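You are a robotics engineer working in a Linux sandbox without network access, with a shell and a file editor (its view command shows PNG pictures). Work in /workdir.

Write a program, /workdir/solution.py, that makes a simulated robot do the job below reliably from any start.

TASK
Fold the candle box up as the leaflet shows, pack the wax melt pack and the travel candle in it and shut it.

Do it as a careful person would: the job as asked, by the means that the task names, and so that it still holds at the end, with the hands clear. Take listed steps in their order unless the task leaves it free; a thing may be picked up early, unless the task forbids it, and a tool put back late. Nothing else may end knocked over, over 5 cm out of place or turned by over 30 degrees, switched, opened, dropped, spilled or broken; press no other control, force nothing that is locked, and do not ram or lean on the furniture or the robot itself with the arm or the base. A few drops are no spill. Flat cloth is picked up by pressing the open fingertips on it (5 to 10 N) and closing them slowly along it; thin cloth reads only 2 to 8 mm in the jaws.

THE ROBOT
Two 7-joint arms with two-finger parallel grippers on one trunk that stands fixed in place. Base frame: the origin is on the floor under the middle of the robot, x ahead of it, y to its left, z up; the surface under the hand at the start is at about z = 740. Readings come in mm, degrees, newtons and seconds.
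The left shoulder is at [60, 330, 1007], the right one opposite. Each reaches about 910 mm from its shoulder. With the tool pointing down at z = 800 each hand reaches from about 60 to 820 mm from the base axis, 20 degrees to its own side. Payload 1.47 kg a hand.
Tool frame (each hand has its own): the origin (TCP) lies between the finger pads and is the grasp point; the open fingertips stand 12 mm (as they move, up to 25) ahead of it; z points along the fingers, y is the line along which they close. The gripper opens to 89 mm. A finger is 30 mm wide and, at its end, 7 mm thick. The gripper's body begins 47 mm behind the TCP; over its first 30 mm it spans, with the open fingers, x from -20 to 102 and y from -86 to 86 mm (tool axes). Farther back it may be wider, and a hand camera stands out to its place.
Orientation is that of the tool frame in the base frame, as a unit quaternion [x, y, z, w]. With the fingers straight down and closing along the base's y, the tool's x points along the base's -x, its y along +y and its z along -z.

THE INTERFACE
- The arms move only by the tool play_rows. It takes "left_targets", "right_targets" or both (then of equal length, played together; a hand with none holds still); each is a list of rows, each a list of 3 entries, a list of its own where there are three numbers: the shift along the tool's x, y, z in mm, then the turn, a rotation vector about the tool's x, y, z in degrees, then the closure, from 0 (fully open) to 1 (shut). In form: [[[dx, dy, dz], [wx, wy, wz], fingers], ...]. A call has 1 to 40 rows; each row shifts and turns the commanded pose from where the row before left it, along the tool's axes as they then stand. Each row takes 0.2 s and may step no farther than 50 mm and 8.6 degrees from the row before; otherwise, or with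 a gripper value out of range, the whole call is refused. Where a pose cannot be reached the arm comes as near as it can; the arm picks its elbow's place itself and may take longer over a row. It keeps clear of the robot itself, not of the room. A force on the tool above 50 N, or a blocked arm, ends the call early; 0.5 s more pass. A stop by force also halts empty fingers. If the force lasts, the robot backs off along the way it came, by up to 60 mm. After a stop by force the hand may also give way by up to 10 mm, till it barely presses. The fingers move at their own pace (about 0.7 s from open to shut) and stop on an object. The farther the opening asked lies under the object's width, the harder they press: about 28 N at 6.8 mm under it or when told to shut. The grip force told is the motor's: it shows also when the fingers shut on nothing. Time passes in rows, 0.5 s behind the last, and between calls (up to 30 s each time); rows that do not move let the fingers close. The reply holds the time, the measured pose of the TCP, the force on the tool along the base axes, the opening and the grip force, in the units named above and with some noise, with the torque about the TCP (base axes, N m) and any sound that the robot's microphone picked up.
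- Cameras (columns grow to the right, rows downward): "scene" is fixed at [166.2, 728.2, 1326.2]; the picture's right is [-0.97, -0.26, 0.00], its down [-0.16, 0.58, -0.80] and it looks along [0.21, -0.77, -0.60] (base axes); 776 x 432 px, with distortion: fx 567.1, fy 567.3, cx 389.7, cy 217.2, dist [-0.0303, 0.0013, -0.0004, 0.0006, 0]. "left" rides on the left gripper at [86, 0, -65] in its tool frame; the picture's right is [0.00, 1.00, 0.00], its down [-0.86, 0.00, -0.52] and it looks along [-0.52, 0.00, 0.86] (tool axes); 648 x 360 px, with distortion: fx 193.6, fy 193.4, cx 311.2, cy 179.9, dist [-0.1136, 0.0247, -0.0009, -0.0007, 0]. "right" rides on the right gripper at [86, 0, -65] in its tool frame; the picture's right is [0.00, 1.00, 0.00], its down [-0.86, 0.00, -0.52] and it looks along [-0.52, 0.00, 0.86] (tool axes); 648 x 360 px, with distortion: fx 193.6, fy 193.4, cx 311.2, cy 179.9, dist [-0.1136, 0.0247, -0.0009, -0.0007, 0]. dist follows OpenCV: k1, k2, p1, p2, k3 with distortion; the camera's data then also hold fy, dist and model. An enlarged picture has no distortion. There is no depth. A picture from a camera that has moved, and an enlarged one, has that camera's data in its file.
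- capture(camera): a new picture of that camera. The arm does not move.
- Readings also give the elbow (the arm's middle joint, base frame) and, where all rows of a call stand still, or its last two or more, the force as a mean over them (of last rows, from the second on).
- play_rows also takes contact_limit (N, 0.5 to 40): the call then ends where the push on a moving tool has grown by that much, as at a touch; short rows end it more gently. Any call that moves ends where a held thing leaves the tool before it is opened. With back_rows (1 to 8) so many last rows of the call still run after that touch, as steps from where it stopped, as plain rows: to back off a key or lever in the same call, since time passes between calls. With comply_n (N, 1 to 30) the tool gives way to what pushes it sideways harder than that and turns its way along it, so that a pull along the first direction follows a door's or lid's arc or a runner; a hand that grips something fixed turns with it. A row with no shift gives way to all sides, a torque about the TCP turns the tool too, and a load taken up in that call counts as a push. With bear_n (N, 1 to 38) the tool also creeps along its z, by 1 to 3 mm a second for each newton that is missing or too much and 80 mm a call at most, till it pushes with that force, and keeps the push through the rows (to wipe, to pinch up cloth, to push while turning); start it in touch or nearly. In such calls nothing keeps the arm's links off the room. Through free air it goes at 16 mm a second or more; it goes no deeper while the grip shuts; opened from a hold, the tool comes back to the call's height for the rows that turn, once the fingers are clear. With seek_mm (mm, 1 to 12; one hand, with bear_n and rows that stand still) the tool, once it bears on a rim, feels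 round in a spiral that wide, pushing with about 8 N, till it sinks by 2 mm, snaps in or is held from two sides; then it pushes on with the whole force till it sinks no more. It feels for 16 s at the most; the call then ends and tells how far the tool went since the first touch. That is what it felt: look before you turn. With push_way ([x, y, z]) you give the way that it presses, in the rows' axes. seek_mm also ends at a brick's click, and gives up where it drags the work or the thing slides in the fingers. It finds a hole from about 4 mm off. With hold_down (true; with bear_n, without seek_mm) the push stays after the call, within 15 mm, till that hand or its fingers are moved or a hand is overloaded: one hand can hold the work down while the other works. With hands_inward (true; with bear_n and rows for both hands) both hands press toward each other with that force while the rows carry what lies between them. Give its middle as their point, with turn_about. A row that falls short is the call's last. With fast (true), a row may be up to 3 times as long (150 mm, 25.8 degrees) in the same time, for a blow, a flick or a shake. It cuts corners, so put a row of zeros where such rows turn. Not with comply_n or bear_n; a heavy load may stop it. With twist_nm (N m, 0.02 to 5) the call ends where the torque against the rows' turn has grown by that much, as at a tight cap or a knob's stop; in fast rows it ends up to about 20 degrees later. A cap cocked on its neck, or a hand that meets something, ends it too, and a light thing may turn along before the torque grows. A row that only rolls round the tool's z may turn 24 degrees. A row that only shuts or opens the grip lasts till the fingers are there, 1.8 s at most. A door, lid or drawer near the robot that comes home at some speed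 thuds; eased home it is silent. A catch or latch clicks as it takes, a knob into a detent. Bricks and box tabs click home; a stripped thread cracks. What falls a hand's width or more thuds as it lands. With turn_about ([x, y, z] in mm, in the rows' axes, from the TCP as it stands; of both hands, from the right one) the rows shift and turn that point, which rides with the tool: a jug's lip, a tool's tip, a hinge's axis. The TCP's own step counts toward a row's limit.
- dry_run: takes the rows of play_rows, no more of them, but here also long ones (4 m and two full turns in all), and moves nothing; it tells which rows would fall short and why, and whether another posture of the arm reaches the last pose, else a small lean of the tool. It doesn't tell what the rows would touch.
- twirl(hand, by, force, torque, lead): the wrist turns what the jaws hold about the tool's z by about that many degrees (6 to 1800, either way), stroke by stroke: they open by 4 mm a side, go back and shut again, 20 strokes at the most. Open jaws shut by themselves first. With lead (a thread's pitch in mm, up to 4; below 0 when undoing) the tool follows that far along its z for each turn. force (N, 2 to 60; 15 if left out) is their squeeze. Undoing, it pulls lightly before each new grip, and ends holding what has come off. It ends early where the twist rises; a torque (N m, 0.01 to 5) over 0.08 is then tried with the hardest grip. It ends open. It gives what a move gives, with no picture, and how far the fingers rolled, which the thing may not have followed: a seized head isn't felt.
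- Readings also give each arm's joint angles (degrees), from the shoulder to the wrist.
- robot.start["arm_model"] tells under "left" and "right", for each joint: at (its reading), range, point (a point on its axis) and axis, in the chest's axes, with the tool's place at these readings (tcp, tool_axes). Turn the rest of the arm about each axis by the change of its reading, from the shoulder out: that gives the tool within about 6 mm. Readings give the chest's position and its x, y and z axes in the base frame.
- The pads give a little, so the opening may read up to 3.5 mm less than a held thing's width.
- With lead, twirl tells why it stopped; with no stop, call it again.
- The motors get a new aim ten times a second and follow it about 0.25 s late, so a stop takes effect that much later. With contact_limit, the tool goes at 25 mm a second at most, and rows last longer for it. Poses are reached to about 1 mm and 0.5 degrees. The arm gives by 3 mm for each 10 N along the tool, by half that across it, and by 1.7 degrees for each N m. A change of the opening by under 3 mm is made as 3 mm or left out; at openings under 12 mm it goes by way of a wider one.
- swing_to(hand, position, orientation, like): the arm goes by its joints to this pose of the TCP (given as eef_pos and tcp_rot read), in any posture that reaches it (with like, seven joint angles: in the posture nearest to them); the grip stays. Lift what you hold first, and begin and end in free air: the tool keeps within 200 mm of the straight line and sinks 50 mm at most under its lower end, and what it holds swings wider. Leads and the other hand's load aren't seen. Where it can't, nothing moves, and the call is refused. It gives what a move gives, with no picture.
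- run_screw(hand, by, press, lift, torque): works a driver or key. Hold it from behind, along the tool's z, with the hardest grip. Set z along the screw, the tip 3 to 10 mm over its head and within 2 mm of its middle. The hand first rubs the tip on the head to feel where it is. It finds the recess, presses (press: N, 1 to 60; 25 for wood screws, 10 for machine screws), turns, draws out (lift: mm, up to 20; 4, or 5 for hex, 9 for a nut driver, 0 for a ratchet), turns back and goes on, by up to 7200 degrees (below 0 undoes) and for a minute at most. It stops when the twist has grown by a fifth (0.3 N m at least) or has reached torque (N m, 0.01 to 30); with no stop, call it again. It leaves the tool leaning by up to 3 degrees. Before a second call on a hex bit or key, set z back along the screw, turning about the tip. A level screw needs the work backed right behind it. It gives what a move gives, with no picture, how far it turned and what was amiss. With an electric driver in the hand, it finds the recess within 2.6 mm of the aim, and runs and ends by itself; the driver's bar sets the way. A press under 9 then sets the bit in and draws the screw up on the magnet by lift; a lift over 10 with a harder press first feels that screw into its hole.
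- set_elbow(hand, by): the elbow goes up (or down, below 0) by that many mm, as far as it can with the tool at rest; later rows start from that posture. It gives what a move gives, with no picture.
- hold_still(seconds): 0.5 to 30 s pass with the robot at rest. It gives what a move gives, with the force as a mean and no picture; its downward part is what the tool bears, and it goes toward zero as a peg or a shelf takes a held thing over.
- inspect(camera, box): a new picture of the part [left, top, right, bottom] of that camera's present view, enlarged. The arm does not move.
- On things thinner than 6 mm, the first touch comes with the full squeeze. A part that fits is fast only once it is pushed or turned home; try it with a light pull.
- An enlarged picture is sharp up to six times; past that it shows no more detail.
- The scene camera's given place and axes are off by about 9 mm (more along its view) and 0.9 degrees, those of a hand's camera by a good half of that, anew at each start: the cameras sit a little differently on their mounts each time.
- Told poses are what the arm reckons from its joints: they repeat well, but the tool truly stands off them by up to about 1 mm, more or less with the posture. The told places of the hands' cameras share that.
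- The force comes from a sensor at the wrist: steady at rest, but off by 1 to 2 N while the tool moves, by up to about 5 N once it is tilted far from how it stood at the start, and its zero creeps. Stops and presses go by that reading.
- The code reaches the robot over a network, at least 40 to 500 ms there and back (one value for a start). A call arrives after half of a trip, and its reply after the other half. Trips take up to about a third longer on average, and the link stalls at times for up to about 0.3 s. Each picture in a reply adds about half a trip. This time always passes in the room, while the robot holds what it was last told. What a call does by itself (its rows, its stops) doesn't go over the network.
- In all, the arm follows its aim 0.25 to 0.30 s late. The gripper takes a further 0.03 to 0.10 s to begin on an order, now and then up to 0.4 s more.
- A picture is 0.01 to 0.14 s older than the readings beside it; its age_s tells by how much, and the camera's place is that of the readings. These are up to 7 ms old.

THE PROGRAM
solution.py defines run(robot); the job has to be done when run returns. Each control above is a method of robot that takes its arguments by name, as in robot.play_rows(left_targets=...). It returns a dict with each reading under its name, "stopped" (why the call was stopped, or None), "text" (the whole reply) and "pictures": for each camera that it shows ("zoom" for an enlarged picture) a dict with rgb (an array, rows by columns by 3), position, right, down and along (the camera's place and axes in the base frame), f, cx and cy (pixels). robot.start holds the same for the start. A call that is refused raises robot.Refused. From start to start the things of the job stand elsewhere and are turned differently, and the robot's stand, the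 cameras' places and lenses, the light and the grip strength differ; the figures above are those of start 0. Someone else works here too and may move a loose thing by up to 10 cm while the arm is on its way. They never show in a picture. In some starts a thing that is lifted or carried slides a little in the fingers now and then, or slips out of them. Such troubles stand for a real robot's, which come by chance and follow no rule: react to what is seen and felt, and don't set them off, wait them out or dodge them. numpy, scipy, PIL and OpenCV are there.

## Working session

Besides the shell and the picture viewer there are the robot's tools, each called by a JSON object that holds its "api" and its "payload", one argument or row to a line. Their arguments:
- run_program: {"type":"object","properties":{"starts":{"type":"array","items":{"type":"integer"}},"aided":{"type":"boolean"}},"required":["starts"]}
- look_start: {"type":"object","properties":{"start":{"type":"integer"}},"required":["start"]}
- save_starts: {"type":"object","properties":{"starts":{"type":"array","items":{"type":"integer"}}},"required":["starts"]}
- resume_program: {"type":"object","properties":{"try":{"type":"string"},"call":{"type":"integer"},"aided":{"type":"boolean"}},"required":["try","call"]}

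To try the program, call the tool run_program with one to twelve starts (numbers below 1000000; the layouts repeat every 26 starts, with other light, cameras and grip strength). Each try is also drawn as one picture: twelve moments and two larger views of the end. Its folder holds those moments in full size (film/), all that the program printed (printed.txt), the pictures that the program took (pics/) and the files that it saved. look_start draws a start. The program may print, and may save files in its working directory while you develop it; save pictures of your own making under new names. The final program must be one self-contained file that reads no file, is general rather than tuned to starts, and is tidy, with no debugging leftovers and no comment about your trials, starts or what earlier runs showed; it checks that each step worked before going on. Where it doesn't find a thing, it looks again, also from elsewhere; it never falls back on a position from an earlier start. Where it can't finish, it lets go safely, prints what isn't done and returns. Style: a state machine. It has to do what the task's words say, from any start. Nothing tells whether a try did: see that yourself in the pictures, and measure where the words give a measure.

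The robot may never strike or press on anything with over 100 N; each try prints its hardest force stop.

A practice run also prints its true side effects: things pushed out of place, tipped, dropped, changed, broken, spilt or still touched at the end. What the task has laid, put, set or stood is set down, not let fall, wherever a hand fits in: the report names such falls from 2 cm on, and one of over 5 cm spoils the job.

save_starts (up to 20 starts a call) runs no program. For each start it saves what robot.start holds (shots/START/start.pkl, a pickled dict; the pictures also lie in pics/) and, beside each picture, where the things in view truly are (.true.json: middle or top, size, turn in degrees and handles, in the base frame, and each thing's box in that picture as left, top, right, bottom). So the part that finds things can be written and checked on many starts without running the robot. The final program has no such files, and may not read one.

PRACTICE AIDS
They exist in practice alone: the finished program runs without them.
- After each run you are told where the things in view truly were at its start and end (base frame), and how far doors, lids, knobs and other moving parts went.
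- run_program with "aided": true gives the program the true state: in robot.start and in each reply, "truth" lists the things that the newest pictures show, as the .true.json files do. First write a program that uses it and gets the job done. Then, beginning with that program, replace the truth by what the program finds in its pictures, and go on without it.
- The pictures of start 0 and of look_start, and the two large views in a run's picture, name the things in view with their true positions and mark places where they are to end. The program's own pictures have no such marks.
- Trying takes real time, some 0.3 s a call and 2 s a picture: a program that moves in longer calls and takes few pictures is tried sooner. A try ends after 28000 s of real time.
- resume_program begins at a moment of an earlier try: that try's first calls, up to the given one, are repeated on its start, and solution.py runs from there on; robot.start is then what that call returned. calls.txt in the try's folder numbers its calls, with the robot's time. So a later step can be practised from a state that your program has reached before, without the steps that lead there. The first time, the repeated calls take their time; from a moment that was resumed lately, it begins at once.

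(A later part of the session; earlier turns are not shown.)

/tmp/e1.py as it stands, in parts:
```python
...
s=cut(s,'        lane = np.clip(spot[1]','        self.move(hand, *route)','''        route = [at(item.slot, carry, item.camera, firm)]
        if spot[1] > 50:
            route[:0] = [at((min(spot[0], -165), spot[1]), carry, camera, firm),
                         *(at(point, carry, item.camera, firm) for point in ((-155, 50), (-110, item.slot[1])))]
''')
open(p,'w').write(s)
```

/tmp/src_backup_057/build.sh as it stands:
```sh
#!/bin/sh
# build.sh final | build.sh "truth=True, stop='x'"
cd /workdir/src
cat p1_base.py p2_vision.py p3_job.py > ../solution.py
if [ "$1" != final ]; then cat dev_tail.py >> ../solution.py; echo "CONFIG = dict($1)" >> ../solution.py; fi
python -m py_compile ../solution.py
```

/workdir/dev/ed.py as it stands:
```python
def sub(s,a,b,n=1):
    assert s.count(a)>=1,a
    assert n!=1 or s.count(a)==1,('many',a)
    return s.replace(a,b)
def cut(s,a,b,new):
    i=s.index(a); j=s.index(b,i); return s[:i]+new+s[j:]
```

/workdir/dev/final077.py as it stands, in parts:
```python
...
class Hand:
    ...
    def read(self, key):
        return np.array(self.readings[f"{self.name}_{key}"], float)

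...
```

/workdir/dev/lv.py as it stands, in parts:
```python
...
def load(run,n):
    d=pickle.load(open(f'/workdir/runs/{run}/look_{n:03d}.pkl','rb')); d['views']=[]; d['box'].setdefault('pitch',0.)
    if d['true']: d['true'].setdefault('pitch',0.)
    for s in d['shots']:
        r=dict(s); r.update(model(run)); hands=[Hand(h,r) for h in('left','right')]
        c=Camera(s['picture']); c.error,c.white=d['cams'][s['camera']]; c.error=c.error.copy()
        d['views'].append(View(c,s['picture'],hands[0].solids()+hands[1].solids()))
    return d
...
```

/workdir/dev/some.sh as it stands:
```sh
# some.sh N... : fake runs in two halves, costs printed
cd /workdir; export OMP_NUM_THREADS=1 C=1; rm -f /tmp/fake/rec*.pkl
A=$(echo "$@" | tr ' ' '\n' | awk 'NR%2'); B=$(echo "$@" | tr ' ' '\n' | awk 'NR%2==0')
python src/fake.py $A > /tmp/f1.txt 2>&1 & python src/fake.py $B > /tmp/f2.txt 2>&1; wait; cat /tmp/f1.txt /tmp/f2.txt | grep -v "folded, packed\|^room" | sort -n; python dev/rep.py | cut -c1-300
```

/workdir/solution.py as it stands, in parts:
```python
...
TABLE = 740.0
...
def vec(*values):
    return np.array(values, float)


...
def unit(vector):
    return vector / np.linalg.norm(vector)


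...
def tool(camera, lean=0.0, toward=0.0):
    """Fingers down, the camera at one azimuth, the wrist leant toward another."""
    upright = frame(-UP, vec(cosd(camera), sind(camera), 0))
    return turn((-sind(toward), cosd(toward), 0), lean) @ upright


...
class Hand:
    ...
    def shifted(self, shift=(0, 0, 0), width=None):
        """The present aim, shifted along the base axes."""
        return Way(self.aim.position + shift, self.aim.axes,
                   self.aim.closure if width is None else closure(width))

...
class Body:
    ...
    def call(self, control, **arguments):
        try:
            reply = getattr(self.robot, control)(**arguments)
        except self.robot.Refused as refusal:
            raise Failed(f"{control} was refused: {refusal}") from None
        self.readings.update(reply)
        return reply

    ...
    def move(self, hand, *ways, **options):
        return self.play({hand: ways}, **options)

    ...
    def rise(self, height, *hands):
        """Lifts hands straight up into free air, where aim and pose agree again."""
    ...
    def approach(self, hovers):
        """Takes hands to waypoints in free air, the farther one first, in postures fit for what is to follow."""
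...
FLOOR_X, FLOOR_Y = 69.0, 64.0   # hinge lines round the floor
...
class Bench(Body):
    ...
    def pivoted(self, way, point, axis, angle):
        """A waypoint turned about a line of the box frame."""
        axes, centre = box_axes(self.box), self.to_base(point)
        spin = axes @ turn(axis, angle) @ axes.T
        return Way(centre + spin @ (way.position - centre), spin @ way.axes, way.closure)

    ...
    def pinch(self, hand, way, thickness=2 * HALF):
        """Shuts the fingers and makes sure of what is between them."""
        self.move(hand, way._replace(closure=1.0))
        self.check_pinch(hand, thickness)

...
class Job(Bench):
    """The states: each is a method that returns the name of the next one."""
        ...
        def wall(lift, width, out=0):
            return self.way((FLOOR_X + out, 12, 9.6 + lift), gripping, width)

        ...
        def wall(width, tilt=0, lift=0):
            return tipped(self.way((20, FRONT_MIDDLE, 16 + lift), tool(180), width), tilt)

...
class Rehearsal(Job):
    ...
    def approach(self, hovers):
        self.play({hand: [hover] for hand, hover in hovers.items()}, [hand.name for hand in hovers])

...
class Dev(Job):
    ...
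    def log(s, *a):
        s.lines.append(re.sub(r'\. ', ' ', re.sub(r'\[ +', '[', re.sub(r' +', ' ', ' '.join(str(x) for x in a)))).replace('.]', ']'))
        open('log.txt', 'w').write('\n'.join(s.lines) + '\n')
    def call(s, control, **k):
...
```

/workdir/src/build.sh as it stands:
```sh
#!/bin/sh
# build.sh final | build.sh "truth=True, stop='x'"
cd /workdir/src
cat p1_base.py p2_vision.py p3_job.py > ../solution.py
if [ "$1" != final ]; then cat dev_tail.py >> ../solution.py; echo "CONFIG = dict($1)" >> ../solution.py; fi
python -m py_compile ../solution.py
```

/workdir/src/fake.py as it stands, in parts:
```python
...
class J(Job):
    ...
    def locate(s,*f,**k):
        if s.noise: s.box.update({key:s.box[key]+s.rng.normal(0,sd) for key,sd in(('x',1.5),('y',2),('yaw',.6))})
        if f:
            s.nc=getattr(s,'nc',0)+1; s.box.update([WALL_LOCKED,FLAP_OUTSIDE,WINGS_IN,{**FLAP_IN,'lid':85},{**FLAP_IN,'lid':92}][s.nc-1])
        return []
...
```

```bash
cd /workdir; cat > dev/exp_lift.py <<'E'

import json
def start_number(s):
    p = s.robot.start['pictures']; key = np.concatenate([np.array(p[c]['rgb']).mean((0, 1)) for c in ('left', 'right', 'scene')])
    m = json.load(open('/workdir/dev/startkeys.json')); return int(min(m, key=lambda n: np.abs(m[n] - key).sum()))
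def real(s): return hasattr(s, 'log') and not isinstance(s, Rehearsal) and bool(s.truth)
def corners(s, tag='', shot=False):
    if not real(s): return 999
    if shot:
        r = s.call('capture', camera='left'); s.nshot = getattr(s, 'nshot', 0) + 1
        cv2.imwrite(f'x_{s.nshot:02d}.png', np.array(r['pictures']['left']['rgb']).astype(np.uint8)[..., ::-1])
    t, lid, flap = (s.truth.get(k) for k in ('yellow t-shirt', 'candle box lid', 'candle box lid flap'))
    o = vec(*flap['pivot']); ey = unit(o - lid['pivot']); ex = -unit(vec(*flap['axis'])); ez = unit(np.cross(ey, ex)); ez *= np.sign(ez[2])
    loc = [np.array([ex, ey, ez]) @ (vec(*c) - o) + (0, 221, 0) for c in t['own_corners'][1:3]]
    s.log('    c', tag, *[c.round().astype(int) for c in loc], 'flapz %.0f slope %.0f roll %.0f' % (o[2] - TABLE, np.degrees(np.arcsin(ey[2])), np.degrees(np.arcsin(ex[2]))), 'fresh' if 'candle box lid flap' in s.cur and 'yellow t-shirt' in s.cur else 'stale')
    return min(c[1] for c in loc)
_free = Job.free_blank
def lifted_draw(s):
    if s.box['mirror'] > 0: return _free(s)
    v = (start_number(s) // 26) % 2 if real(s) else 0
    if real(s): s.log('START', start_number(s), 'variant', v)
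    left, right = s.hands; wall = partial(s.near_wall, -1)
    s.approach({left: s.way((50, 235, 150), tool(0, 0), 80), right: wall(100, 30)})
    s.locate(); corners(s, 'start', True)
    s.move(right, *(wall(z, 30) for z in (100, 70, 45, 30, 14)))
    s.pinch(right, right.aim); grip = right.aim
    def pose(kind, back=0):
        way = s.pivoted(grip, (FLOOR_X, 10, 14), X, 8) if kind == 0 else s.pivoted(grip, (0, 251, 0), X, -18)
        return way._replace(position=way.position + (0, -back, (55, 25)[kind]))
    for kind in (v, 1 - v):
        s.move(right, pose(kind), step=10); corners(s, 'lifted %d' % kind, True)
        for back in (30, 60, 90, 120):
            s.move(right, pose(kind, back), step=10); y = corners(s, back, back in (60, 120))
        if y > 255 and real(s): break
        s.move(right, pose(kind), step=20); corners(s, 'back')
        s.move(right, grip, step=15); corners(s, 'down')
    else:
        s.move(right, *[right.shifted(width=30)] * 2); s.rise(130, right); return 'done'
    s.move(right, grip._replace(position=grip.position - 120 * Y), step=12); corners(s, 'free?', True)
    s.move(right, *[right.shifted(width=30)] * 2); s.rise(130, right)
    return 'done'
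Job.free_blank = lifted_draw
E
sh src/build.sh "truth=False, tries=2"; cat dev/exp_lift.py >> solution.py; sed -n 1,93p src/fake.py | cut -c1-220
```

```text
"kinematic-only robot: checks reach, strain and code paths for the layouts"
import sys,pickle,json,glob,os
os.makedirs('/tmp/fake',exist_ok=True); os.chdir('/tmp/fake')
exec(open('/workdir/src/p1_base.py').read()+open('/workdir/src/p2_vision.py').read()+open('/workdir/src/p3_job.py').read())
import traceback
OFF=len((open('/workdir/src/p1_base.py').read()+open('/workdir/src/p2_vision.py').read()).split('\n'))-1
np.set_printoptions(precision=0,suppress=True,linewidth=200)
tp=pickle.load(open('/workdir/dev/trueposes.pkl','rb'))
EDGE=[200,250,250,300,300,250,300,200,300,250,250,250,200,200,300,300,350,350,250,200,300,300,300,250,350,250]
class Fake:
    class Refused(Exception): pass
    def __init__(s,n):
        s.start=pickle.load(open(f'/workdir/shots/{n%26}/start.pkl','rb')); s.ch={h:Chain(s.start,h) for h in('left','right')}
        s.q={h:np.array(s.start[h+'_joint angles']) for h in s.ch}; s.w={h:88.8 for h in s.ch}; s.t=0; s.cmd={h:s.ch[h].forward(s.q[h])[:2] for h in s.ch}; s.rec=[]; s.bad=[]; s.costs=[]
    def reply(s,text=''):
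        r=dict(stopped=None,text=text+'click',t=s.t)
        for h in s.ch:
            p,R,_,_=s.ch[h].forward(s.q[h]); r[h+'_eef_pos']=p; r[h+'_tcp_rot']=Rotation.from_matrix(R).as_quat(); r[h+'_joint angles']=s.q[h]; r[h+'_grip_width']=s.w[h]; r[h+'_contact_force']=[0,0,0]
        return r
    def where(s):
        st=traceback.extract_stack(); f=[f for f in st if f.name in ST][-1]; g=[f for f in st if f.name in ST or f.name in ('fold_side','fold_ears','pack','lift_far_edge')][-1]; return f.name,g.lineno-OFF
    def play_rows(s,**k):
        w=s.where(); n=max(len(k.get(h+'_targets',[])) for h in s.ch); assert n<=40
        for i in range(n):
            for h in s.ch:
                if h+'_targets' not in k: continue
                d,r,g=k[h+'_targets'][i]
                assert np.linalg.norm(d)<=50 and (np.linalg.norm(r)<=8.6 or np.linalg.norm(r[:2])<.02 and np.linalg.norm(d)<.02),(d,r)
                p,R=s.cmd[h]; s.cmd[h]=(p+R@d,R@Rotation.from_rotvec(r,degrees=True).as_matrix()); s.w[h]=88.8*(1-g)
                q=s.ch[h].solve(Way(*s.cmd[h],0),s.q[h])
                if q is None: s.bad.append((*w,h))
                else: s.q[h]=q
            s.rec.append((*w,s.q['left'].copy(),s.q['right'].copy(),s.w['left'],s.w['right']))
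        s.t+=.2*n+.8; return s.reply()
    def hold_still(s,seconds): s.t+=seconds+.3; return s.reply()
    def swing_to(s,hand,position,orientation,like):
        w=s.where(); q0=s.q[hand]
        for t in np.linspace(0,1,12)[1:]:
            s.q[hand]=q0+t*(np.array(like)-q0); s.rec.append((w[0],-w[1],s.q['left'].copy(),s.q['right'].copy(),s.w['left'],s.w['right']))
        s.q[hand]=np.array(like); s.cmd[hand]=(np.array(position),Rotation.from_quat(orientation).as_matrix()); s.t+=7; s.sw.append([f for f in traceback.extract_stack() if f.name in ST][-1].name+hand[0].upper()); return
ST=[k for k,f in vars(Job).items() if callable(f) and f.__code__.co_argcount==1 and k not in('packing_step','free_place','in_the_way')]
import time
class J(Job):
    TRIES=2
    def __getattribute__(s,k): return (lambda:'done') if k==os.environ.get('STOP') else object.__getattribute__(s,k)
    def locate(s,*f,**k):
        if s.noise: s.box.update({key:s.box[key]+s.rng.normal(0,sd) for key,sd in(('x',1.5),('y',2),('yaw',.6))})
        if f:
            s.nc=getattr(s,'nc',0)+1; s.box.update([WALL_LOCKED,FLAP_OUTSIDE,WINGS_IN,{**FLAP_IN,'lid':85},{**FLAP_IN,'lid':92}][s.nc-1])
        return []
    def check_packed(s,*a): pass
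    def flap_hangs_out(s): return s.nc==2
    def look_for_snag(s): s.snag=None
    def look(s,*h): return []
    def require(s,*a): pass
    def push(s,h): return vec(0,0,-50)
    def feel(s,hand,way_at,depth,*a): s.move(hand,way_at(depth)); return depth
    def seek(s,*a): pass
    def survey(s):
        c,yaw=tp[s.n]; s.box.update(x=c[0],y=c[1],yaw=yaw); m=s.box['mirror']=1 if cosd(yaw)<0 else -1
        for sw in(175,270): s.spread_hands(c[0],c[1],sw)
        s.front,s.rear=s.hands[::m]; T={}
        for f in glob.glob(f'/workdir/shots/{s.n}/pics/*.true.json'):
            j=json.load(open(f))
            for t in (j if isinstance(j,list) else j.get('things',j.get('truth',[]))): T[t['name']]=t
        ry={0:86,17:86,22:86,11:36,20:36,9:T['wax melt pack']['centre'][1]+160}.get(s.n) or T['yellow t-shirt']['centre'][1]-350; mid=ry-24
        s.right.chain.side_room=s.robot.ch['right'].side_room=509-mid; s.edge=EDGE[s.n]; s.middle=mid; s.cloths=(mid-278,mid+272)
        if s.noise: s.cloths=(mid+s.rng.uniform(-306,-256),mid+s.rng.uniform(262,284)); s.right.chain.side_room=506-sum(s.cloths)/2; s.edge+=s.rng.uniform(-3,5)
        for it in(WAX,CANDLE): t=T[it.name]; s.places[it.name]=dict(x=t['centre'][0],y=t['centre'][1],z=740,yaw=t['yaw'])
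        SN={2:(-35,211),25:(-69,211),4:(37,229),15:(55,-145),5:(-45,-145),3:(0,-140)}
        if s.n in SN: s.snag=s.to_base((*SN[s.n],0))
        elif s.n in(1,12,23): s.snag=vec(s.edge+136,mid+286,740)
        f=os.environ.get('FROM')
        if f:
            s.box.update(s.work_place(400,90,112),near=77,far=77); s.robot.rec.clear()
            if f.startswith(('pack','tuck')): s.box.update(s.work_place(440,130,95),back=46,flap=54,**WALL_LOCKED,**{'near wing':48,'far wing':48}); s.nc=1
            if f.startswith('tuck'): s.packed=[WAX.name,CANDLE.name]; s.box.update(s.free_place())
            if f=='crease_lid': s.nc=1
        return f or 'crease_near_side'
    def make_room(s):
        b=dict(s.box); r=Job.make_room(s)
        if s.unpacked(): print('room',s.n,len(s.packed),round(s.box['x']-b['x']),round(s.box['y']-b['y']))
        return r
    def take_course(s,hand,way,courses):
        if os.environ.get('V'): print(s.robot.where() if 0 else [f.lineno-OFF for f in traceback.extract_stack() if f.name in ST or f.name in('fold_side','fold_ears','pack')][-1],hand.name,way.position,*['\n    %.0f %s'%
        s.robot.costs.append((s.robot.where()[0],hand.name[0].upper(),courses[0].cost,courses[0].swing is not None))
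        Job.take_course(s,hand,way,courses)
def find_item(*a,**k): return None
Hand.width=property(lambda s: float(s.read('grip_width'))+(4 if 45<s.read('grip_width')<51 else 0))
for n in map(int,sys.argv[1:]):
    r=Fake(n); r.sw=[]; j=J(r); j.n=n%26; j.rng=np.random.default_rng(n); j.noise=n>=26; j.run()
    if os.environ.get('C'): print(n,' '.join('%s%s%.0f%s'%(c[0][0]+c[0].split('_')[-2][0] if '_' in c[0] else '',c[1],c[2],'*'*c[3]) for c in r.costs if c[0]!='survey'))
    pickle.dump(dict(costs=r.costs,rec=r.rec,bad=r.bad,sw=r.sw,t=r.t,middle=j.middle,mirror=j.box['mirror']),open(f'/tmp/fake/rec{n}.pkl','wb'))
```

```bash
cd /workdir; python - <<'E'
exec(open('/workdir/dev/ed.py').read())
p='src/fake.py'; s=open(p).read()
s=sub(s,"import traceback\n","import traceback\nif os.environ.get('EXP'): exec(open(os.environ['EXP']).read())\n")
s=sub(s,"k not in('packing_step','free_place','in_the_way')]","k not in('packing_step','free_place','in_the_way','press_tabs_home','unpacked')]+['lifted_draw']")
open(p,'w').write(s)
E
(EXP=/workdir/dev/exp_lift.py sh dev/some.sh 2 4 25; STOP=crease_lid sh dev/some.sh 13 20 17 24) 2>&1 | cut -c1-330
```

```text
2 cnL15 cnR15* fnL28 fnR28 llR40* llL42*
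4 cnL1 cnR1 fnL2 fnR3 llL21* llR14*
25 cnL21 cnR21* fnL28 fnR18* llR22* llL14*
survey wall 1 12#4(:-836)
lifted_draw lim 1 9#2(R4:875)
lifted_draw j4 1 8#2(R:875)
COSTS 5024#25(survey R) 961#2(survey R)
3 t 130.29999999999998 swings 3.0
13 cnL5 cnR23* fnL28 fnR31* cfL16* cfR10* ffL3 ffR3 ffR17* ffL11 fbL9 fbR9 ffL41* ffR39* ffR31 cfL7* cfR11 cfL8
17 cnL8* cnR10* fnL11 fnR11* cfL20* cfR14 ffL16 ffR17 ffR35* ffL12* fbL5 fbR5 ffL26* ffR20* ffR24 cfL9* cfR5 cfL0
20 cnL20 cnR23* fnL13 fnR13 cfL0 cfR28* cfL13* ffR13 ffL14 ffL22* ffR14* fbR5 fbL5 ffR27* ffL21* ffL37 cfR5* cfL5 cfR1
24 cnR22 cnL22* fnR38 fnL38* cfL34 cfR36* ffL38 ffR43 ffR22* ffL16 fbL3 fbR2 ffL18* ffR12 ffR27 cfL9* cfR7 cfL0
fold_far_side lim 1 8#24(L1:426)
fold_front_wall gap 1 19#20(grip-link:534)
COSTS 832#20(survey R)
4 t 374.6500000000001 swings 8.0
```

{"api": "run_program", "payload": {
  "starts": [54,80,56,82,77,103,325,329,331,333,335,336],
  "aided": true
}}

```text
start 54: the program ran to its end; ended at 174 s after 81 calls; force stops 0; side effects: none; picture: runs/082_start54/film.png
truly, at the start (base frame, mm): candle box middle [404.0, 38.0, 742.0], turned 15.0 degrees; wax melt pack middle [552.0, -231.0, 752.0], turned 91.0 degrees; candle box inside top [404.0, 40.0, 743.0], turned 15.0 degrees; travel candle middle [553.0, 74.0, 754.0], turned -53.0 degrees; candle box right lid wing middle [437.0, 218.0, 743.0], turned to -0.0 degrees (shut 90.0, open 0.0); candle box right back ear middle [468.0, 141.0, 742.0], turned to -0.0 degrees (shut 90.0, open 0.0); candle box lid middle [362.0, 195.0, 743.0], turned to 0.2 degrees (shut 90.0, open 0.0); yellow t-shirt middle [390.0, 336.0, 768.0], its own corners (two of the hem, then the upper outer ends) [[327.0, 354.0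, 742.0], [356.0, 267.0, 741.0], [386.0, 240.0, 741.0], [346.0, 418.0, 741.0]], the middle of its top edge [490.0, 315.0, 742.0], 21% lying open; candle box back wall middle [382.0, 119.0, 742.0], turned to 0.4 degrees (shut 90.0, open 0.0); candle box lid flap middle [343.0, 266.0, 744.0], turned to -0.0 degrees (shut 90.0, open 0.0); candle box right side middle [490.0, 61.0, 742.0], turned to -0.0 degrees (shut 90.0, open 0.0); candle box left lid wing middle [285.0, 177.0, 743.0], turned to -0.0 degrees (shut 90.0, open 0.0); candle box left back ear middle [297.0, 96.0, 742.0], turned to -0.0 degrees (shut 90.0, open 0.0); candle box inner wall middle [438.0, -87.0, 742.0], turned to 0.0 degrees (shut 90.0, open 0.0); towel middle [419.0, -361.0, 759.0], its own corners [[326.0, -364.0, 741.0], [409.0, -405.0, 741.0], [543.0, -382.0, 741.0], [490.0, -356.0, 772.0]], 20% lying open; candle box wall top middle [432.0, -65.0, 742.0], turned to 0.0 degrees (shut 90.0, open 0.0)
truly, at the end (base frame, mm): candle box middle [405.0, 32.0, 743.0], turned 16.0 degrees; wax melt pack middle [552.0, -231.0, 752.0], turned 91.0 degrees; candle box inside top [405.0, 34.0, 744.0], turned 16.0 degrees; travel candle middle [553.0, 74.0, 754.0], turned -53.0 degrees; candle box left side middle [334.0, 12.0, 762.0], turned to 74.9 degrees (shut 90.0, open 0.0); candle box left back ear middle [311.0, 92.0, 762.0], turned to -1.2 degrees (shut 90.0, open 0.0); candle box left front ear middle [357.0, -70.0, 760.0], turned to 0.1 degrees (shut 90.0, open 0.0); candle box lid flap middle [341.0, 260.0, 752.0], turned to 0.0 degrees (shut 90.0, open 0.0); candle box back wall middle [383.0, 113.0, 744.0], turned to 1.0 degrees (shut 90.0, open 0.0); candle box left lid wing middle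 [285.0, 170.0, 749.0], turned to 1.4 degrees (shut 90.0, open 0.0); candle box front wall middle [428.0, -48.0, 742.0], turned to 1.1 degrees (shut 90.0, open 0.0); candle box lid middle [361.0, 188.0, 748.0], turned to 1.3 degrees (shut 90.0, open 0.0); candle box wall top middle [434.0, -70.0, 742.0], turned to 0.2 degrees (shut 90.0, open 0.0); yellow t-shirt middle [375.0, 346.0, 757.0], its own corners (two of the hem, then the upper outer ends) [[299.0, 358.0, 742.0], [329.0, 249.0, 743.0], [383.0, 234.0, 741.0], [338.0, 472.0, 740.0]], the middle of its top edge [511.0, 330.0, 749.0], 30% lying open; candle box inner wall middle [440.0, -92.0, 742.0], turned to 0.1 degrees (shut 90.0, open 0.0); candle box right side middle [491.0, 56.0, 743.0], turned to 1.2 degrees (shut 90.0, open 0.0)
truly, parts that move: candle box right lid wing turns from 90 (shut) to 0 (open) degrees: -0 at the start, -0 to -0 on the way, 0 at the end; candle box right back ear turns from 90 (shut) to 0 (open) degrees: -0 at the start, -0 to 1.4 on the way, 1.4 at the end; candle box lid turns from 90 (shut) to 0 (open) degrees: 0.2 at the start, -2.3 to 8 on the way, 1.3 at the end; candle box back wall turns from 90 (shut) to 0 (open) degrees: 0.4 at the start, -3.4 to 9.4 on the way, 1 at the end; candle box lid flap turns from 90 (shut) to 0 (open) degrees: -0 at the start, -0 to -0 on the way, 0 at the end; candle box right side turns from 90 (shut) to 0 (open) degrees: -0 at the start, -0 to 7.1 on the way, 1.2 at the end; candle box left lid wing turns from 90 (shut) to 0 (open) degrees: -0 at the start, -0 to 5.5 on the way, 1.4 at the end; candle box left back ear turns from 90 (shut) to 0 (open) degrees: -0 at the start, -4.4 to 0.9 on the way, -1.2 at the end
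The box is folded, packed and shut.

start 80: the program ran to its end; ended at 164 s after 79 calls; force stops 0; side effects: none; picture: runs/082_start80/film.png
truly, at the start (base frame, mm): candle box middle [404.0, 38.0, 742.0], turned 15.0 degrees; wax melt pack middle [552.0, -231.0, 752.0], turned 91.0 degrees; candle box inside top [404.0, 40.0, 743.0], turned 15.0 degrees; travel candle middle [553.0, 74.0, 754.0], turned -53.0 degrees; candle box back wall middle [382.0, 119.0, 742.0], turned to 0.4 degrees (shut 90.0, open 0.0); candle box lid middle [362.0, 195.0, 743.0], turned to 0.2 degrees (shut 90.0, open 0.0); towel middle [419.0, -361.0, 759.0], its own corners [[326.0, -364.0, 741.0], [409.0, -405.0, 741.0], [543.0, -382.0, 741.0], [490.0, -356.0, 772.0]], 20% lying open; candle box left back ear middle [297.0, 96.0, 742.0], turned to -0.0 degrees (shut 90.0, open 0.0); candle box left lid wing middle [285.0, 177.0, 743.0], turned to -0.0 degrees (shut 90.0, open 0.0); candle box inner wall middle [438.0, -87.0, 742.0], turned to 0.0 degrees (shut 90.0, open 0.0); candle box right back ear middle [468.0, 141.0, 742.0], turned to -0.0 degrees (shut 90.0, open 0.0); candle box right lid wing middle [437.0, 218.0, 743.0], turned to -0.0 degrees (shut 90.0, open 0.0); candle box wall top middle [432.0, -65.0, 742.0], turned to 0.0 degrees (shut 90.0, open 0.0); candle box lid flap middle [343.0, 266.0, 744.0], turned to -0.0 degrees (shut 90.0, open 0.0); candle box left side middle [319.0, 15.0, 742.0], turned to -0.0 degrees (shut 90.0, open 0.0); candle box left front ear middle [341.0, -67.0, 742.0], turned to 0.1 degrees (shut 90.0, open 0.0)
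truly, at the end (base frame, mm): candle box middle [404.0, 32.0, 751.0], turned 16.0 degrees; wax melt pack middle [552.0, -231.0, 752.0], turned 91.0 degrees; candle box inside top [403.0, 33.0, 752.0], turned 16.0 degrees; travel candle middle [553.0, 74.0, 754.0], turned -53.0 degrees; candle box left side middle [331.0, 10.0, 762.0], turned to 74.9 degrees (shut 90.0, open 0.0); candle box left back ear middle [308.0, 90.0, 763.0], turned to -1.2 degrees (shut 90.0, open 0.0); candle box lid flap middle [336.0, 256.0, 775.0], turned to 0.0 degrees (shut 90.0, open 0.0); candle box left front ear middle [355.0, -71.0, 759.0], turned to -0.0 degrees (shut 90.0, open 0.0); candle box back wall middle [380.0, 112.0, 754.0], turned to 3.1 degrees (shut 90.0, open 0.0); candle box lid middle [358.0, 187.0, 764.0], turned to 4.5 degrees (shut 90.0, open 0.0); candle box left lid wing middle [282.0, 167.0, 756.0], turned to 1.4 degrees (shut 90.0, open 0.0); candle box front wall middle [427.0, -49.0, 749.0], turned to 1.2 degrees (shut 90.0, open 0.0); yellow t-shirt middle [381.0, 311.0, 758.0], its own corners (two of the hem, then the upper outer ends) [[312.0, 347.0, 742.0], [315.0, 251.0, 742.0], [379.0, 234.0, 764.0], [369.0, 431.0, 741.0]], the middle of its top edge [499.0, 255.0, 747.0], 27% lying open; candle box wall top middle [434.0, -71.0, 749.0], turned to 0.1 degrees (shut 90.0, open 0.0); candle box right lid wing middle [432.0, 211.0, 773.0], turned to -0.0 degrees (shut 90.0, open 0.0); candle box right side middle [489.0, 56.0, 761.0], turned to 1.2 degrees (shut 90.0, open 0.0)
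truly, parts that move: candle box back wall turns from 90 (shut) to 0 (open) degrees: 0.4 at the start, -2.6 to 9.3 on the way, 3.1 at the end; candle box lid turns from 90 (shut) to 0 (open) degrees: 0.2 at the start, -1.6 to 5.4 on the way, 4.5 at the end; candle box left back ear turns from 90 (shut) to 0 (open) degrees: -0 at the start, -4.1 to 0.8 on the way, -1.2 at the end; candle box left lid wing turns from 90 (shut) to 0 (open) degrees: -0 at the start, -0 to 5.5 on the way, 1.4 at the end; candle box inner wall turns from 90 (shut) to 0 (open) degrees: 0 at the start, 0 to 0 on the way, 0 at the end; candle box right back ear turns from 90 (shut) to 0 (open) degrees: -0 at the start, -0 to 1.4 on the way, 1.4 at the end; candle box right lid wing turns from 90 (shut) to 0 (open) degrees: -0 at the start, -0 to -0 on the way, -0 at the end; candle box wall top turns from 90 (shut) to 0 (open) degrees: 0 at the start, 0 to 0.1 on the way, 0.1 at the end
The box is folded, packed and shut.

start 56: the program ran to its end; ended at 156 s after 77 calls; force stops 0; side effects: none; picture: runs/082_start56/film.png
truly, at the start (base frame, mm): candle box middle [486.0, 121.0, 742.0], turned -2.0 degrees; wax melt pack middle [605.0, -100.0, 752.0], turned 5.0 degrees; candle box inside top [486.0, 123.0, 743.0], turned -2.0 degrees; travel candle middle [623.0, 175.0, 754.0], turned -58.0 degrees; towel middle [469.0, -261.0, 759.0], its own corners [[375.0, -264.0, 741.0], [459.0, -305.0, 741.0], [593.0, -282.0, 741.0], [540.0, -256.0, 772.0]], 20% lying open; candle box inner wall middle [481.0, -8.0, 742.0], turned to 0.0 degrees (shut 90.0, open 0.0); candle box wall top middle [482.0, 14.0, 742.0], turned to 0.0 degrees (shut 90.0, open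 0.0); candle box front wall middle [483.0, 37.0, 742.0], turned to 0.1 degrees (shut 90.0, open 0.0); candle box left front ear middle [394.0, 39.0, 742.0], turned to 0.0 degrees (shut 90.0, open 0.0); candle box right front ear middle [571.0, 33.0, 742.0], turned to 0.0 degrees (shut 90.0, open 0.0); candle box left back ear middle [400.0, 207.0, 742.0], turned to -0.0 degrees (shut 90.0, open 0.0); candle box left lid wing middle [412.0, 288.0, 743.0], turned to 0.0 degrees (shut 90.0, open 0.0); candle box back wall middle [488.0, 205.0, 742.0], turned to 0.4 degrees (shut 90.0, open 0.0); candle box left side middle [397.0, 124.0, 742.0], turned to -0.0 degrees (shut 90.0, open 0.0); candle box lid middle [491.0, 283.0, 743.0], turned to 0.2 degrees (shut 90.0, open 0.0); candle box lid flap middle [493.0, 357.0, 744.0], turned to -0.0 degrees (shut 90.0, open 0.0)
truly, at the end (base frame, mm): candle box middle [484.0, 120.0, 743.0], turned -1.0 degrees; wax melt pack middle [611.0, -104.0, 752.0], turned 1.0 degrees; candle box inside top [484.0, 122.0, 744.0], turned -1.0 degrees; travel candle middle [623.0, 175.0, 754.0], turned -58.0 degrees; candle box left side middle [409.0, 121.0, 762.0], turned to 72.9 degrees (shut 90.0, open 0.0); candle box left back ear middle [411.0, 204.0, 763.0], turned to -0.9 degrees (shut 90.0, open 0.0); candle box left front ear middle [408.0, 36.0, 760.0], turned to 0.2 degrees (shut 90.0, open 0.0); candle box lid flap middle [488.0, 355.0, 763.0], turned to 0.2 degrees (shut 90.0, open 0.0); yellow t-shirt middle [434.0, 428.0, 759.0], its own corners (two of the hem, then the upper outer ends) [[370.0, 458.0, 742.0], [386.0, 355.0, 742.0], [428.0, 334.0, 748.0], [388.0, 527.0, 741.0]], the middle of its top edge [558.0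, 416.0, 745.0], 25% lying open; candle box back wall middle [486.0, 204.0, 745.0], turned to 3.1 degrees (shut 90.0, open 0.0); candle box left lid wing middle [408.0, 285.0, 755.0], turned to 1.4 degrees (shut 90.0, open 0.0); candle box front wall middle [483.0, 36.0, 742.0], turned to 0.6 degrees (shut 90.0, open 0.0); candle box lid middle [487.0, 282.0, 754.0], turned to 2.9 degrees (shut 90.0, open 0.0); candle box wall top middle [483.0, 13.0, 742.0], turned to 0.0 degrees (shut 90.0, open 0.0); candle box inner wall middle [482.0, -9.0, 742.0], turned to 0.0 degrees (shut 90.0, open 0.0); candle box right side middle [573.0, 119.0, 743.0], turned to 1.1 degrees (shut 90.0, open 0.0)
truly, parts that move: candle box inner wall turns from 90 (shut) to 0 (open) degrees: 0 at the start, 0 to 0 on the way, 0 at the end; candle box wall top turns from 90 (shut) to 0 (open) degrees: 0 at the start, 0 to 0 on the way, 0 at the end; candle box front wall turns from 90 (shut) to 0 (open) degrees: 0.1 at the start, 0.1 to 4.1 on the way, 0.6 at the end; candle box left front ear turns from 90 (shut) to 0 (open) degrees: 0 at the start, 0 to 0.6 on the way, 0.2 at the end; candle box right front ear turns from 90 (shut) to 0 (open) degrees: 0 at the start, 0 to 0 on the way, 0 at the end; candle box left back ear turns from 90 (shut) to 0 (open) degrees: -0 at the start, -0.9 to 0.2 on the way, -0.9 at the end; candle box left lid wing turns from 90 (shut) to 0 (open) degrees: 0 at the start, 0 to 3.8 on the way, 1.4 at the end; candle box back wall turns from 90 (shut) to 0 (open) degrees: 0.4 at the start, -2.8 to 9.3 on the way, 3.1 at the end
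The box is folded, packed and shut.

start 82: the program ran to its end; ended at 139 s after 78 calls; force stops 0; side effects: none; picture: runs/082_start82/film.png
truly, at the start (base frame, mm): candle box middle [486.0, 121.0, 742.0], turned -2.0 degrees; wax melt pack middle [605.0, -100.0, 752.0], turned 5.0 degrees; candle box inside top [486.0, 123.0, 743.0], turned -2.0 degrees; travel candle middle [623.0, 175.0, 754.0], turned -58.0 degrees; candle box left lid wing middle [412.0, 288.0, 743.0], turned to 0.0 degrees (shut 90.0, open 0.0); candle box left back ear middle [400.0, 207.0, 742.0], turned to -0.0 degrees (shut 90.0, open 0.0); candle box left front ear middle [394.0, 39.0, 742.0], turned to 0.0 degrees (shut 90.0, open 0.0); candle box inner wall middle [481.0, -8.0, 742.0], turned to 0.0 degrees (shut 90.0, open 0.0); candle box wall top middle [482.0, 14.0, 742.0], turned to 0.0 degrees (shut 90.0, open 0.0); candle box lid middle [491.0, 283.0, 743.0], turned to 0.2 degrees (shut 90.0, open 0.0); yellow t-shirt middle [440.0, 436.0, 768.0], its own corners (two of the hem, then the upper outer ends) [[377.0, 454.0, 742.0], [406.0, 367.0, 742.0], [435.0, 340.0, 741.0], [396.0, 518.0, 741.0]], the middle of its top edge [540.0, 415.0, 742.0], 20% lying open; candle box front wall middle [483.0, 37.0, 742.0], turned to 0.1 degrees (shut 90.0, open 0.0); candle box back wall middle [488.0, 205.0, 742.0], turned to 0.4 degrees (shut 90.0, open 0.0); candle box lid flap middle [493.0, 357.0, 744.0], turned to -0.0 degrees (shut 90.0, open 0.0); towel middle [469.0, -261.0, 759.0], its own corners [[375.0, -264.0, 741.0], [459.0, -305.0, 741.0], [593.0, -282.0, 741.0], [540.0, -256.0, 772.0]], 20% lying open; candle box left side middle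 [397.0, 124.0, 742.0], turned to -0.0 degrees (shut 90.0, open 0.0)
truly, at the end (base frame, mm): candle box middle [487.0, 110.0, 749.0], turned -3.0 degrees; wax melt pack middle [611.0, -106.0, 752.0], turned 2.0 degrees; candle box inside top [487.0, 111.0, 751.0], turned -3.0 degrees; travel candle middle [627.0, 175.0, 754.0], turned -56.0 degrees; candle box left side middle [412.0, 112.0, 769.0], turned to 72.4 degrees (shut 90.0, open 0.0); candle box left back ear middle [416.0, 195.0, 773.0], turned to -1.1 degrees (shut 90.0, open 0.0); candle box lid flap middle [499.0, 344.0, 775.0], turned to 0.0 degrees (shut 90.0, open 0.0); candle box left front ear middle [408.0, 28.0, 764.0], turned to 0.2 degrees (shut 90.0, open 0.0); candle box back wall middle [491.0, 193.0, 755.0], turned to 2.2 degrees (shut 90.0, open 0.0); yellow t-shirt middle [438.0, 399.0, 758.0], its own corners (two of the hem, then the upper outer ends) [[375.0, 453.0, 742.0], [369.0, 336.0, 741.0], [434.0, 328.0, 764.0], [404.0, 517.0, 741.0]], the middle of its top edge [564.0, 369.0, 746.0], 27% lying open; candle box left lid wing middle [416.0, 277.0, 766.0], turned to 1.5 degrees (shut 90.0, open 0.0); candle box lid middle [495.0, 271.0, 765.0], turned to 2.3 degrees (shut 90.0, open 0.0); candle box front wall middle [482.0, 26.0, 745.0], turned to 0.9 degrees (shut 90.0, open 0.0); candle box wall top middle [481.0, 3.0, 744.0], turned to 0.1 degrees (shut 90.0, open 0.0); candle box right side middle [575.0, 105.0, 749.0], turned to 1.1 degrees (shut 90.0, open 0.0); candle box right lid wing middle [574.0, 269.0, 764.0], turned to 0.0 degrees (shut 90.0, open 0.0)
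truly, parts that move: candle box left lid wing turns from 90 (shut) to 0 (open) degrees: 0 at the start, 0 to 4.1 on the way, 1.5 at the end; candle box left back ear turns from 90 (shut) to 0 (open) degrees: -0 at the start, -1.1 to 0.1 on the way, -1.1 at the end; candle box left front ear turns from 90 (shut) to 0 (open) degrees: 0 at the start, 0 to 0.5 on the way, 0.2 at the end; candle box inner wall turns from 90 (shut) to 0 (open) degrees: 0 at the start, 0 to 0 on the way, 0 at the end; candle box wall top turns from 90 (shut) to 0 (open) degrees: 0 at the start, 0 to 0.1 on the way, 0.1 at the end; candle box lid turns from 90 (shut) to 0 (open) degrees: 0.2 at the start, -2.1 to 7.7 on the way, 2.3 at the end; candle box front wall turns from 90 (shut) to 0 (open) degrees: 0.1 at the start, 0.1 to 3.1 on the way, 0.9 at the end; candle box back wall turns from 90 (shut) to 0 (open) degrees: 0.4 at the start, -3.1 to 9.3 on the way, 2.2 at the end
The box is folded, packed and shut.

start 77: the program ran to its end; ended at 116 s after 62 calls; force stops 1, the hardest at 50 N; side effects: none; picture: runs/082_start77/film.png
truly, at the start (base frame, mm): candle box middle [381.0, 40.0, 742.0], turned 19.0 degrees; wax melt pack middle [552.0, -136.0, 752.0], turned -45.0 degrees; candle box inside top [381.0, 42.0, 743.0], turned 19.0 degrees; travel candle middle [567.0, 142.0, 754.0], turned -103.0 degrees; yellow t-shirt middle [390.0, 336.0, 768.0], its own corners (two of the hem, then the upper outer ends) [[327.0, 354.0, 742.0], [356.0, 266.0, 742.0], [385.0, 240.0, 741.0], [346.0, 418.0, 741.0]], the middle of its top edge [490.0, 315.0, 742.0], 20% lying open; candle box right lid wing middle [401.0, 222.0, 743.0], turned to 0.0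 degrees (shut 90.0, open 0.0); candle box right back ear middle [437.0, 148.0, 742.0], turned to -0.0 degrees (shut 90.0, open 0.0); candle box inner wall middle [424.0, -82.0, 742.0], turned to 0.0 degrees (shut 90.0, open 0.0); candle box wall top middle [416.0, -61.0, 742.0], turned to 0.0 degrees (shut 90.0, open 0.0); candle box lid middle [328.0, 193.0, 743.0], turned to 0.2 degrees (shut 90.0, open 0.0); candle box lid flap middle [303.0, 263.0, 744.0], turned to -0.0 degrees (shut 90.0, open 0.0); candle box front wall middle [409.0, -39.0, 742.0], turned to 0.0 degrees (shut 90.0, open 0.0); candle box right front ear middle [493.0, -11.0, 742.0], turned to -0.0 degrees (shut 90.0, open 0.0); folded yellow t-shirt middle [670.0, 327.0, 771.0], turned -89.0 degrees; candle box left front ear middle [326.0, -69.0, 742.0], turned to 0.1 degrees (shut 90.0, open 0.0); candle box back wall middle [354.0, 119.0, 742.0], turned to 0.4 degrees (shut 90.0, open 0.0)
truly, at the end (base frame, mm): candle box middle [375.0, 17.0, 742.0], turned 28.0 degrees; wax melt pack middle [552.0, -136.0, 752.0], turned -45.0 degrees; candle box inside top [374.0, 19.0, 743.0], turned 28.0 degrees; travel candle middle [567.0, 142.0, 754.0], turned -103.0 degrees; candle box left side middle [297.0, -24.0, 746.0], turned to 11.9 degrees (shut 90.0, open 0.0); candle box left front ear middle [337.0, -99.0, 746.0], turned to 0.7 degrees (shut 90.0, open 0.0); candle box left back ear middle [258.0, 49.0, 746.0], turned to 0.1 degrees (shut 90.0, open 0.0); candle box front wall middle [414.0, -57.0, 742.0], turned to 1.0 degrees (shut 90.0, open 0.0); candle box back wall middle [335.0, 91.0, 743.0], turned to 2.2 degrees (shut 90.0, open 0.0); candle box right side middle [453.0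, 59.0, 742.0], turned to 1.3 degrees (shut 90.0, open 0.0); candle box wall top middle [425.0, -77.0, 742.0], turned to 0.1 degrees (shut 90.0, open 0.0); candle box right front ear middle [493.0, -16.0, 742.0], turned to 1.2 degrees (shut 90.0, open 0.0); candle box inner wall middle [436.0, -97.0, 742.0], turned to 0.0 degrees (shut 90.0, open 0.0); candle box left lid wing middle [228.0, 125.0, 749.0], turned to 1.4 degrees (shut 90.0, open 0.0); candle box right back ear middle [413.0, 132.0, 743.0], turned to 0.6 degrees (shut 90.0, open 0.0); candle box lid middle [298.0, 160.0, 749.0], turned to 2.2 degrees (shut 90.0, open 0.0)
truly, parts that move: candle box right lid wing turns from 90 (shut) to 0 (open) degrees: 0 at the start, 0 to 0 on the way, 0 at the end; candle box right back ear turns from 90 (shut) to 0 (open) degrees: -0 at the start, -0 to 0.6 on the way, 0.6 at the end; candle box inner wall turns from 90 (shut) to 0 (open) degrees: 0 at the start, 0 to 0 on the way, 0 at the end; candle box wall top turns from 90 (shut) to 0 (open) degrees: 0 at the start, 0 to 0.1 on the way, 0.1 at the end; candle box lid turns from 90 (shut) to 0 (open) degrees: 0.2 at the start, 0.2 to 3.6 on the way, 2.2 at the end; candle box lid flap turns from 90 (shut) to 0 (open) degrees: -0 at the start, -0 to -0 on the way, -0 at the end; candle box front wall turns from 90 (shut) to 0 (open) degrees: 0 at the start, 0 to 3.7 on the way, 1 at the end; candle box right front ear turns from 90 (shut) to 0 (open) degrees: -0 at the start, -0 to 1.3 on the way, 1.2 at the end
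fold_near_side: stopped in row 10 (left hand): the force on the tool passed its limit at 50 N (the readings are from after the stop); the commanded pose is now the measured one.
fold_near_side: stopped in row 3 (right hand): the arm was blocked (forearm on something outside); the commanded pose is now the measured one.
The right hand could not draw back fully: stopped in row 3 (right hand): the arm was blocked (forearm on something outside); the commanded pose is now the measured one.
Not done: fold near side and the steps after it.

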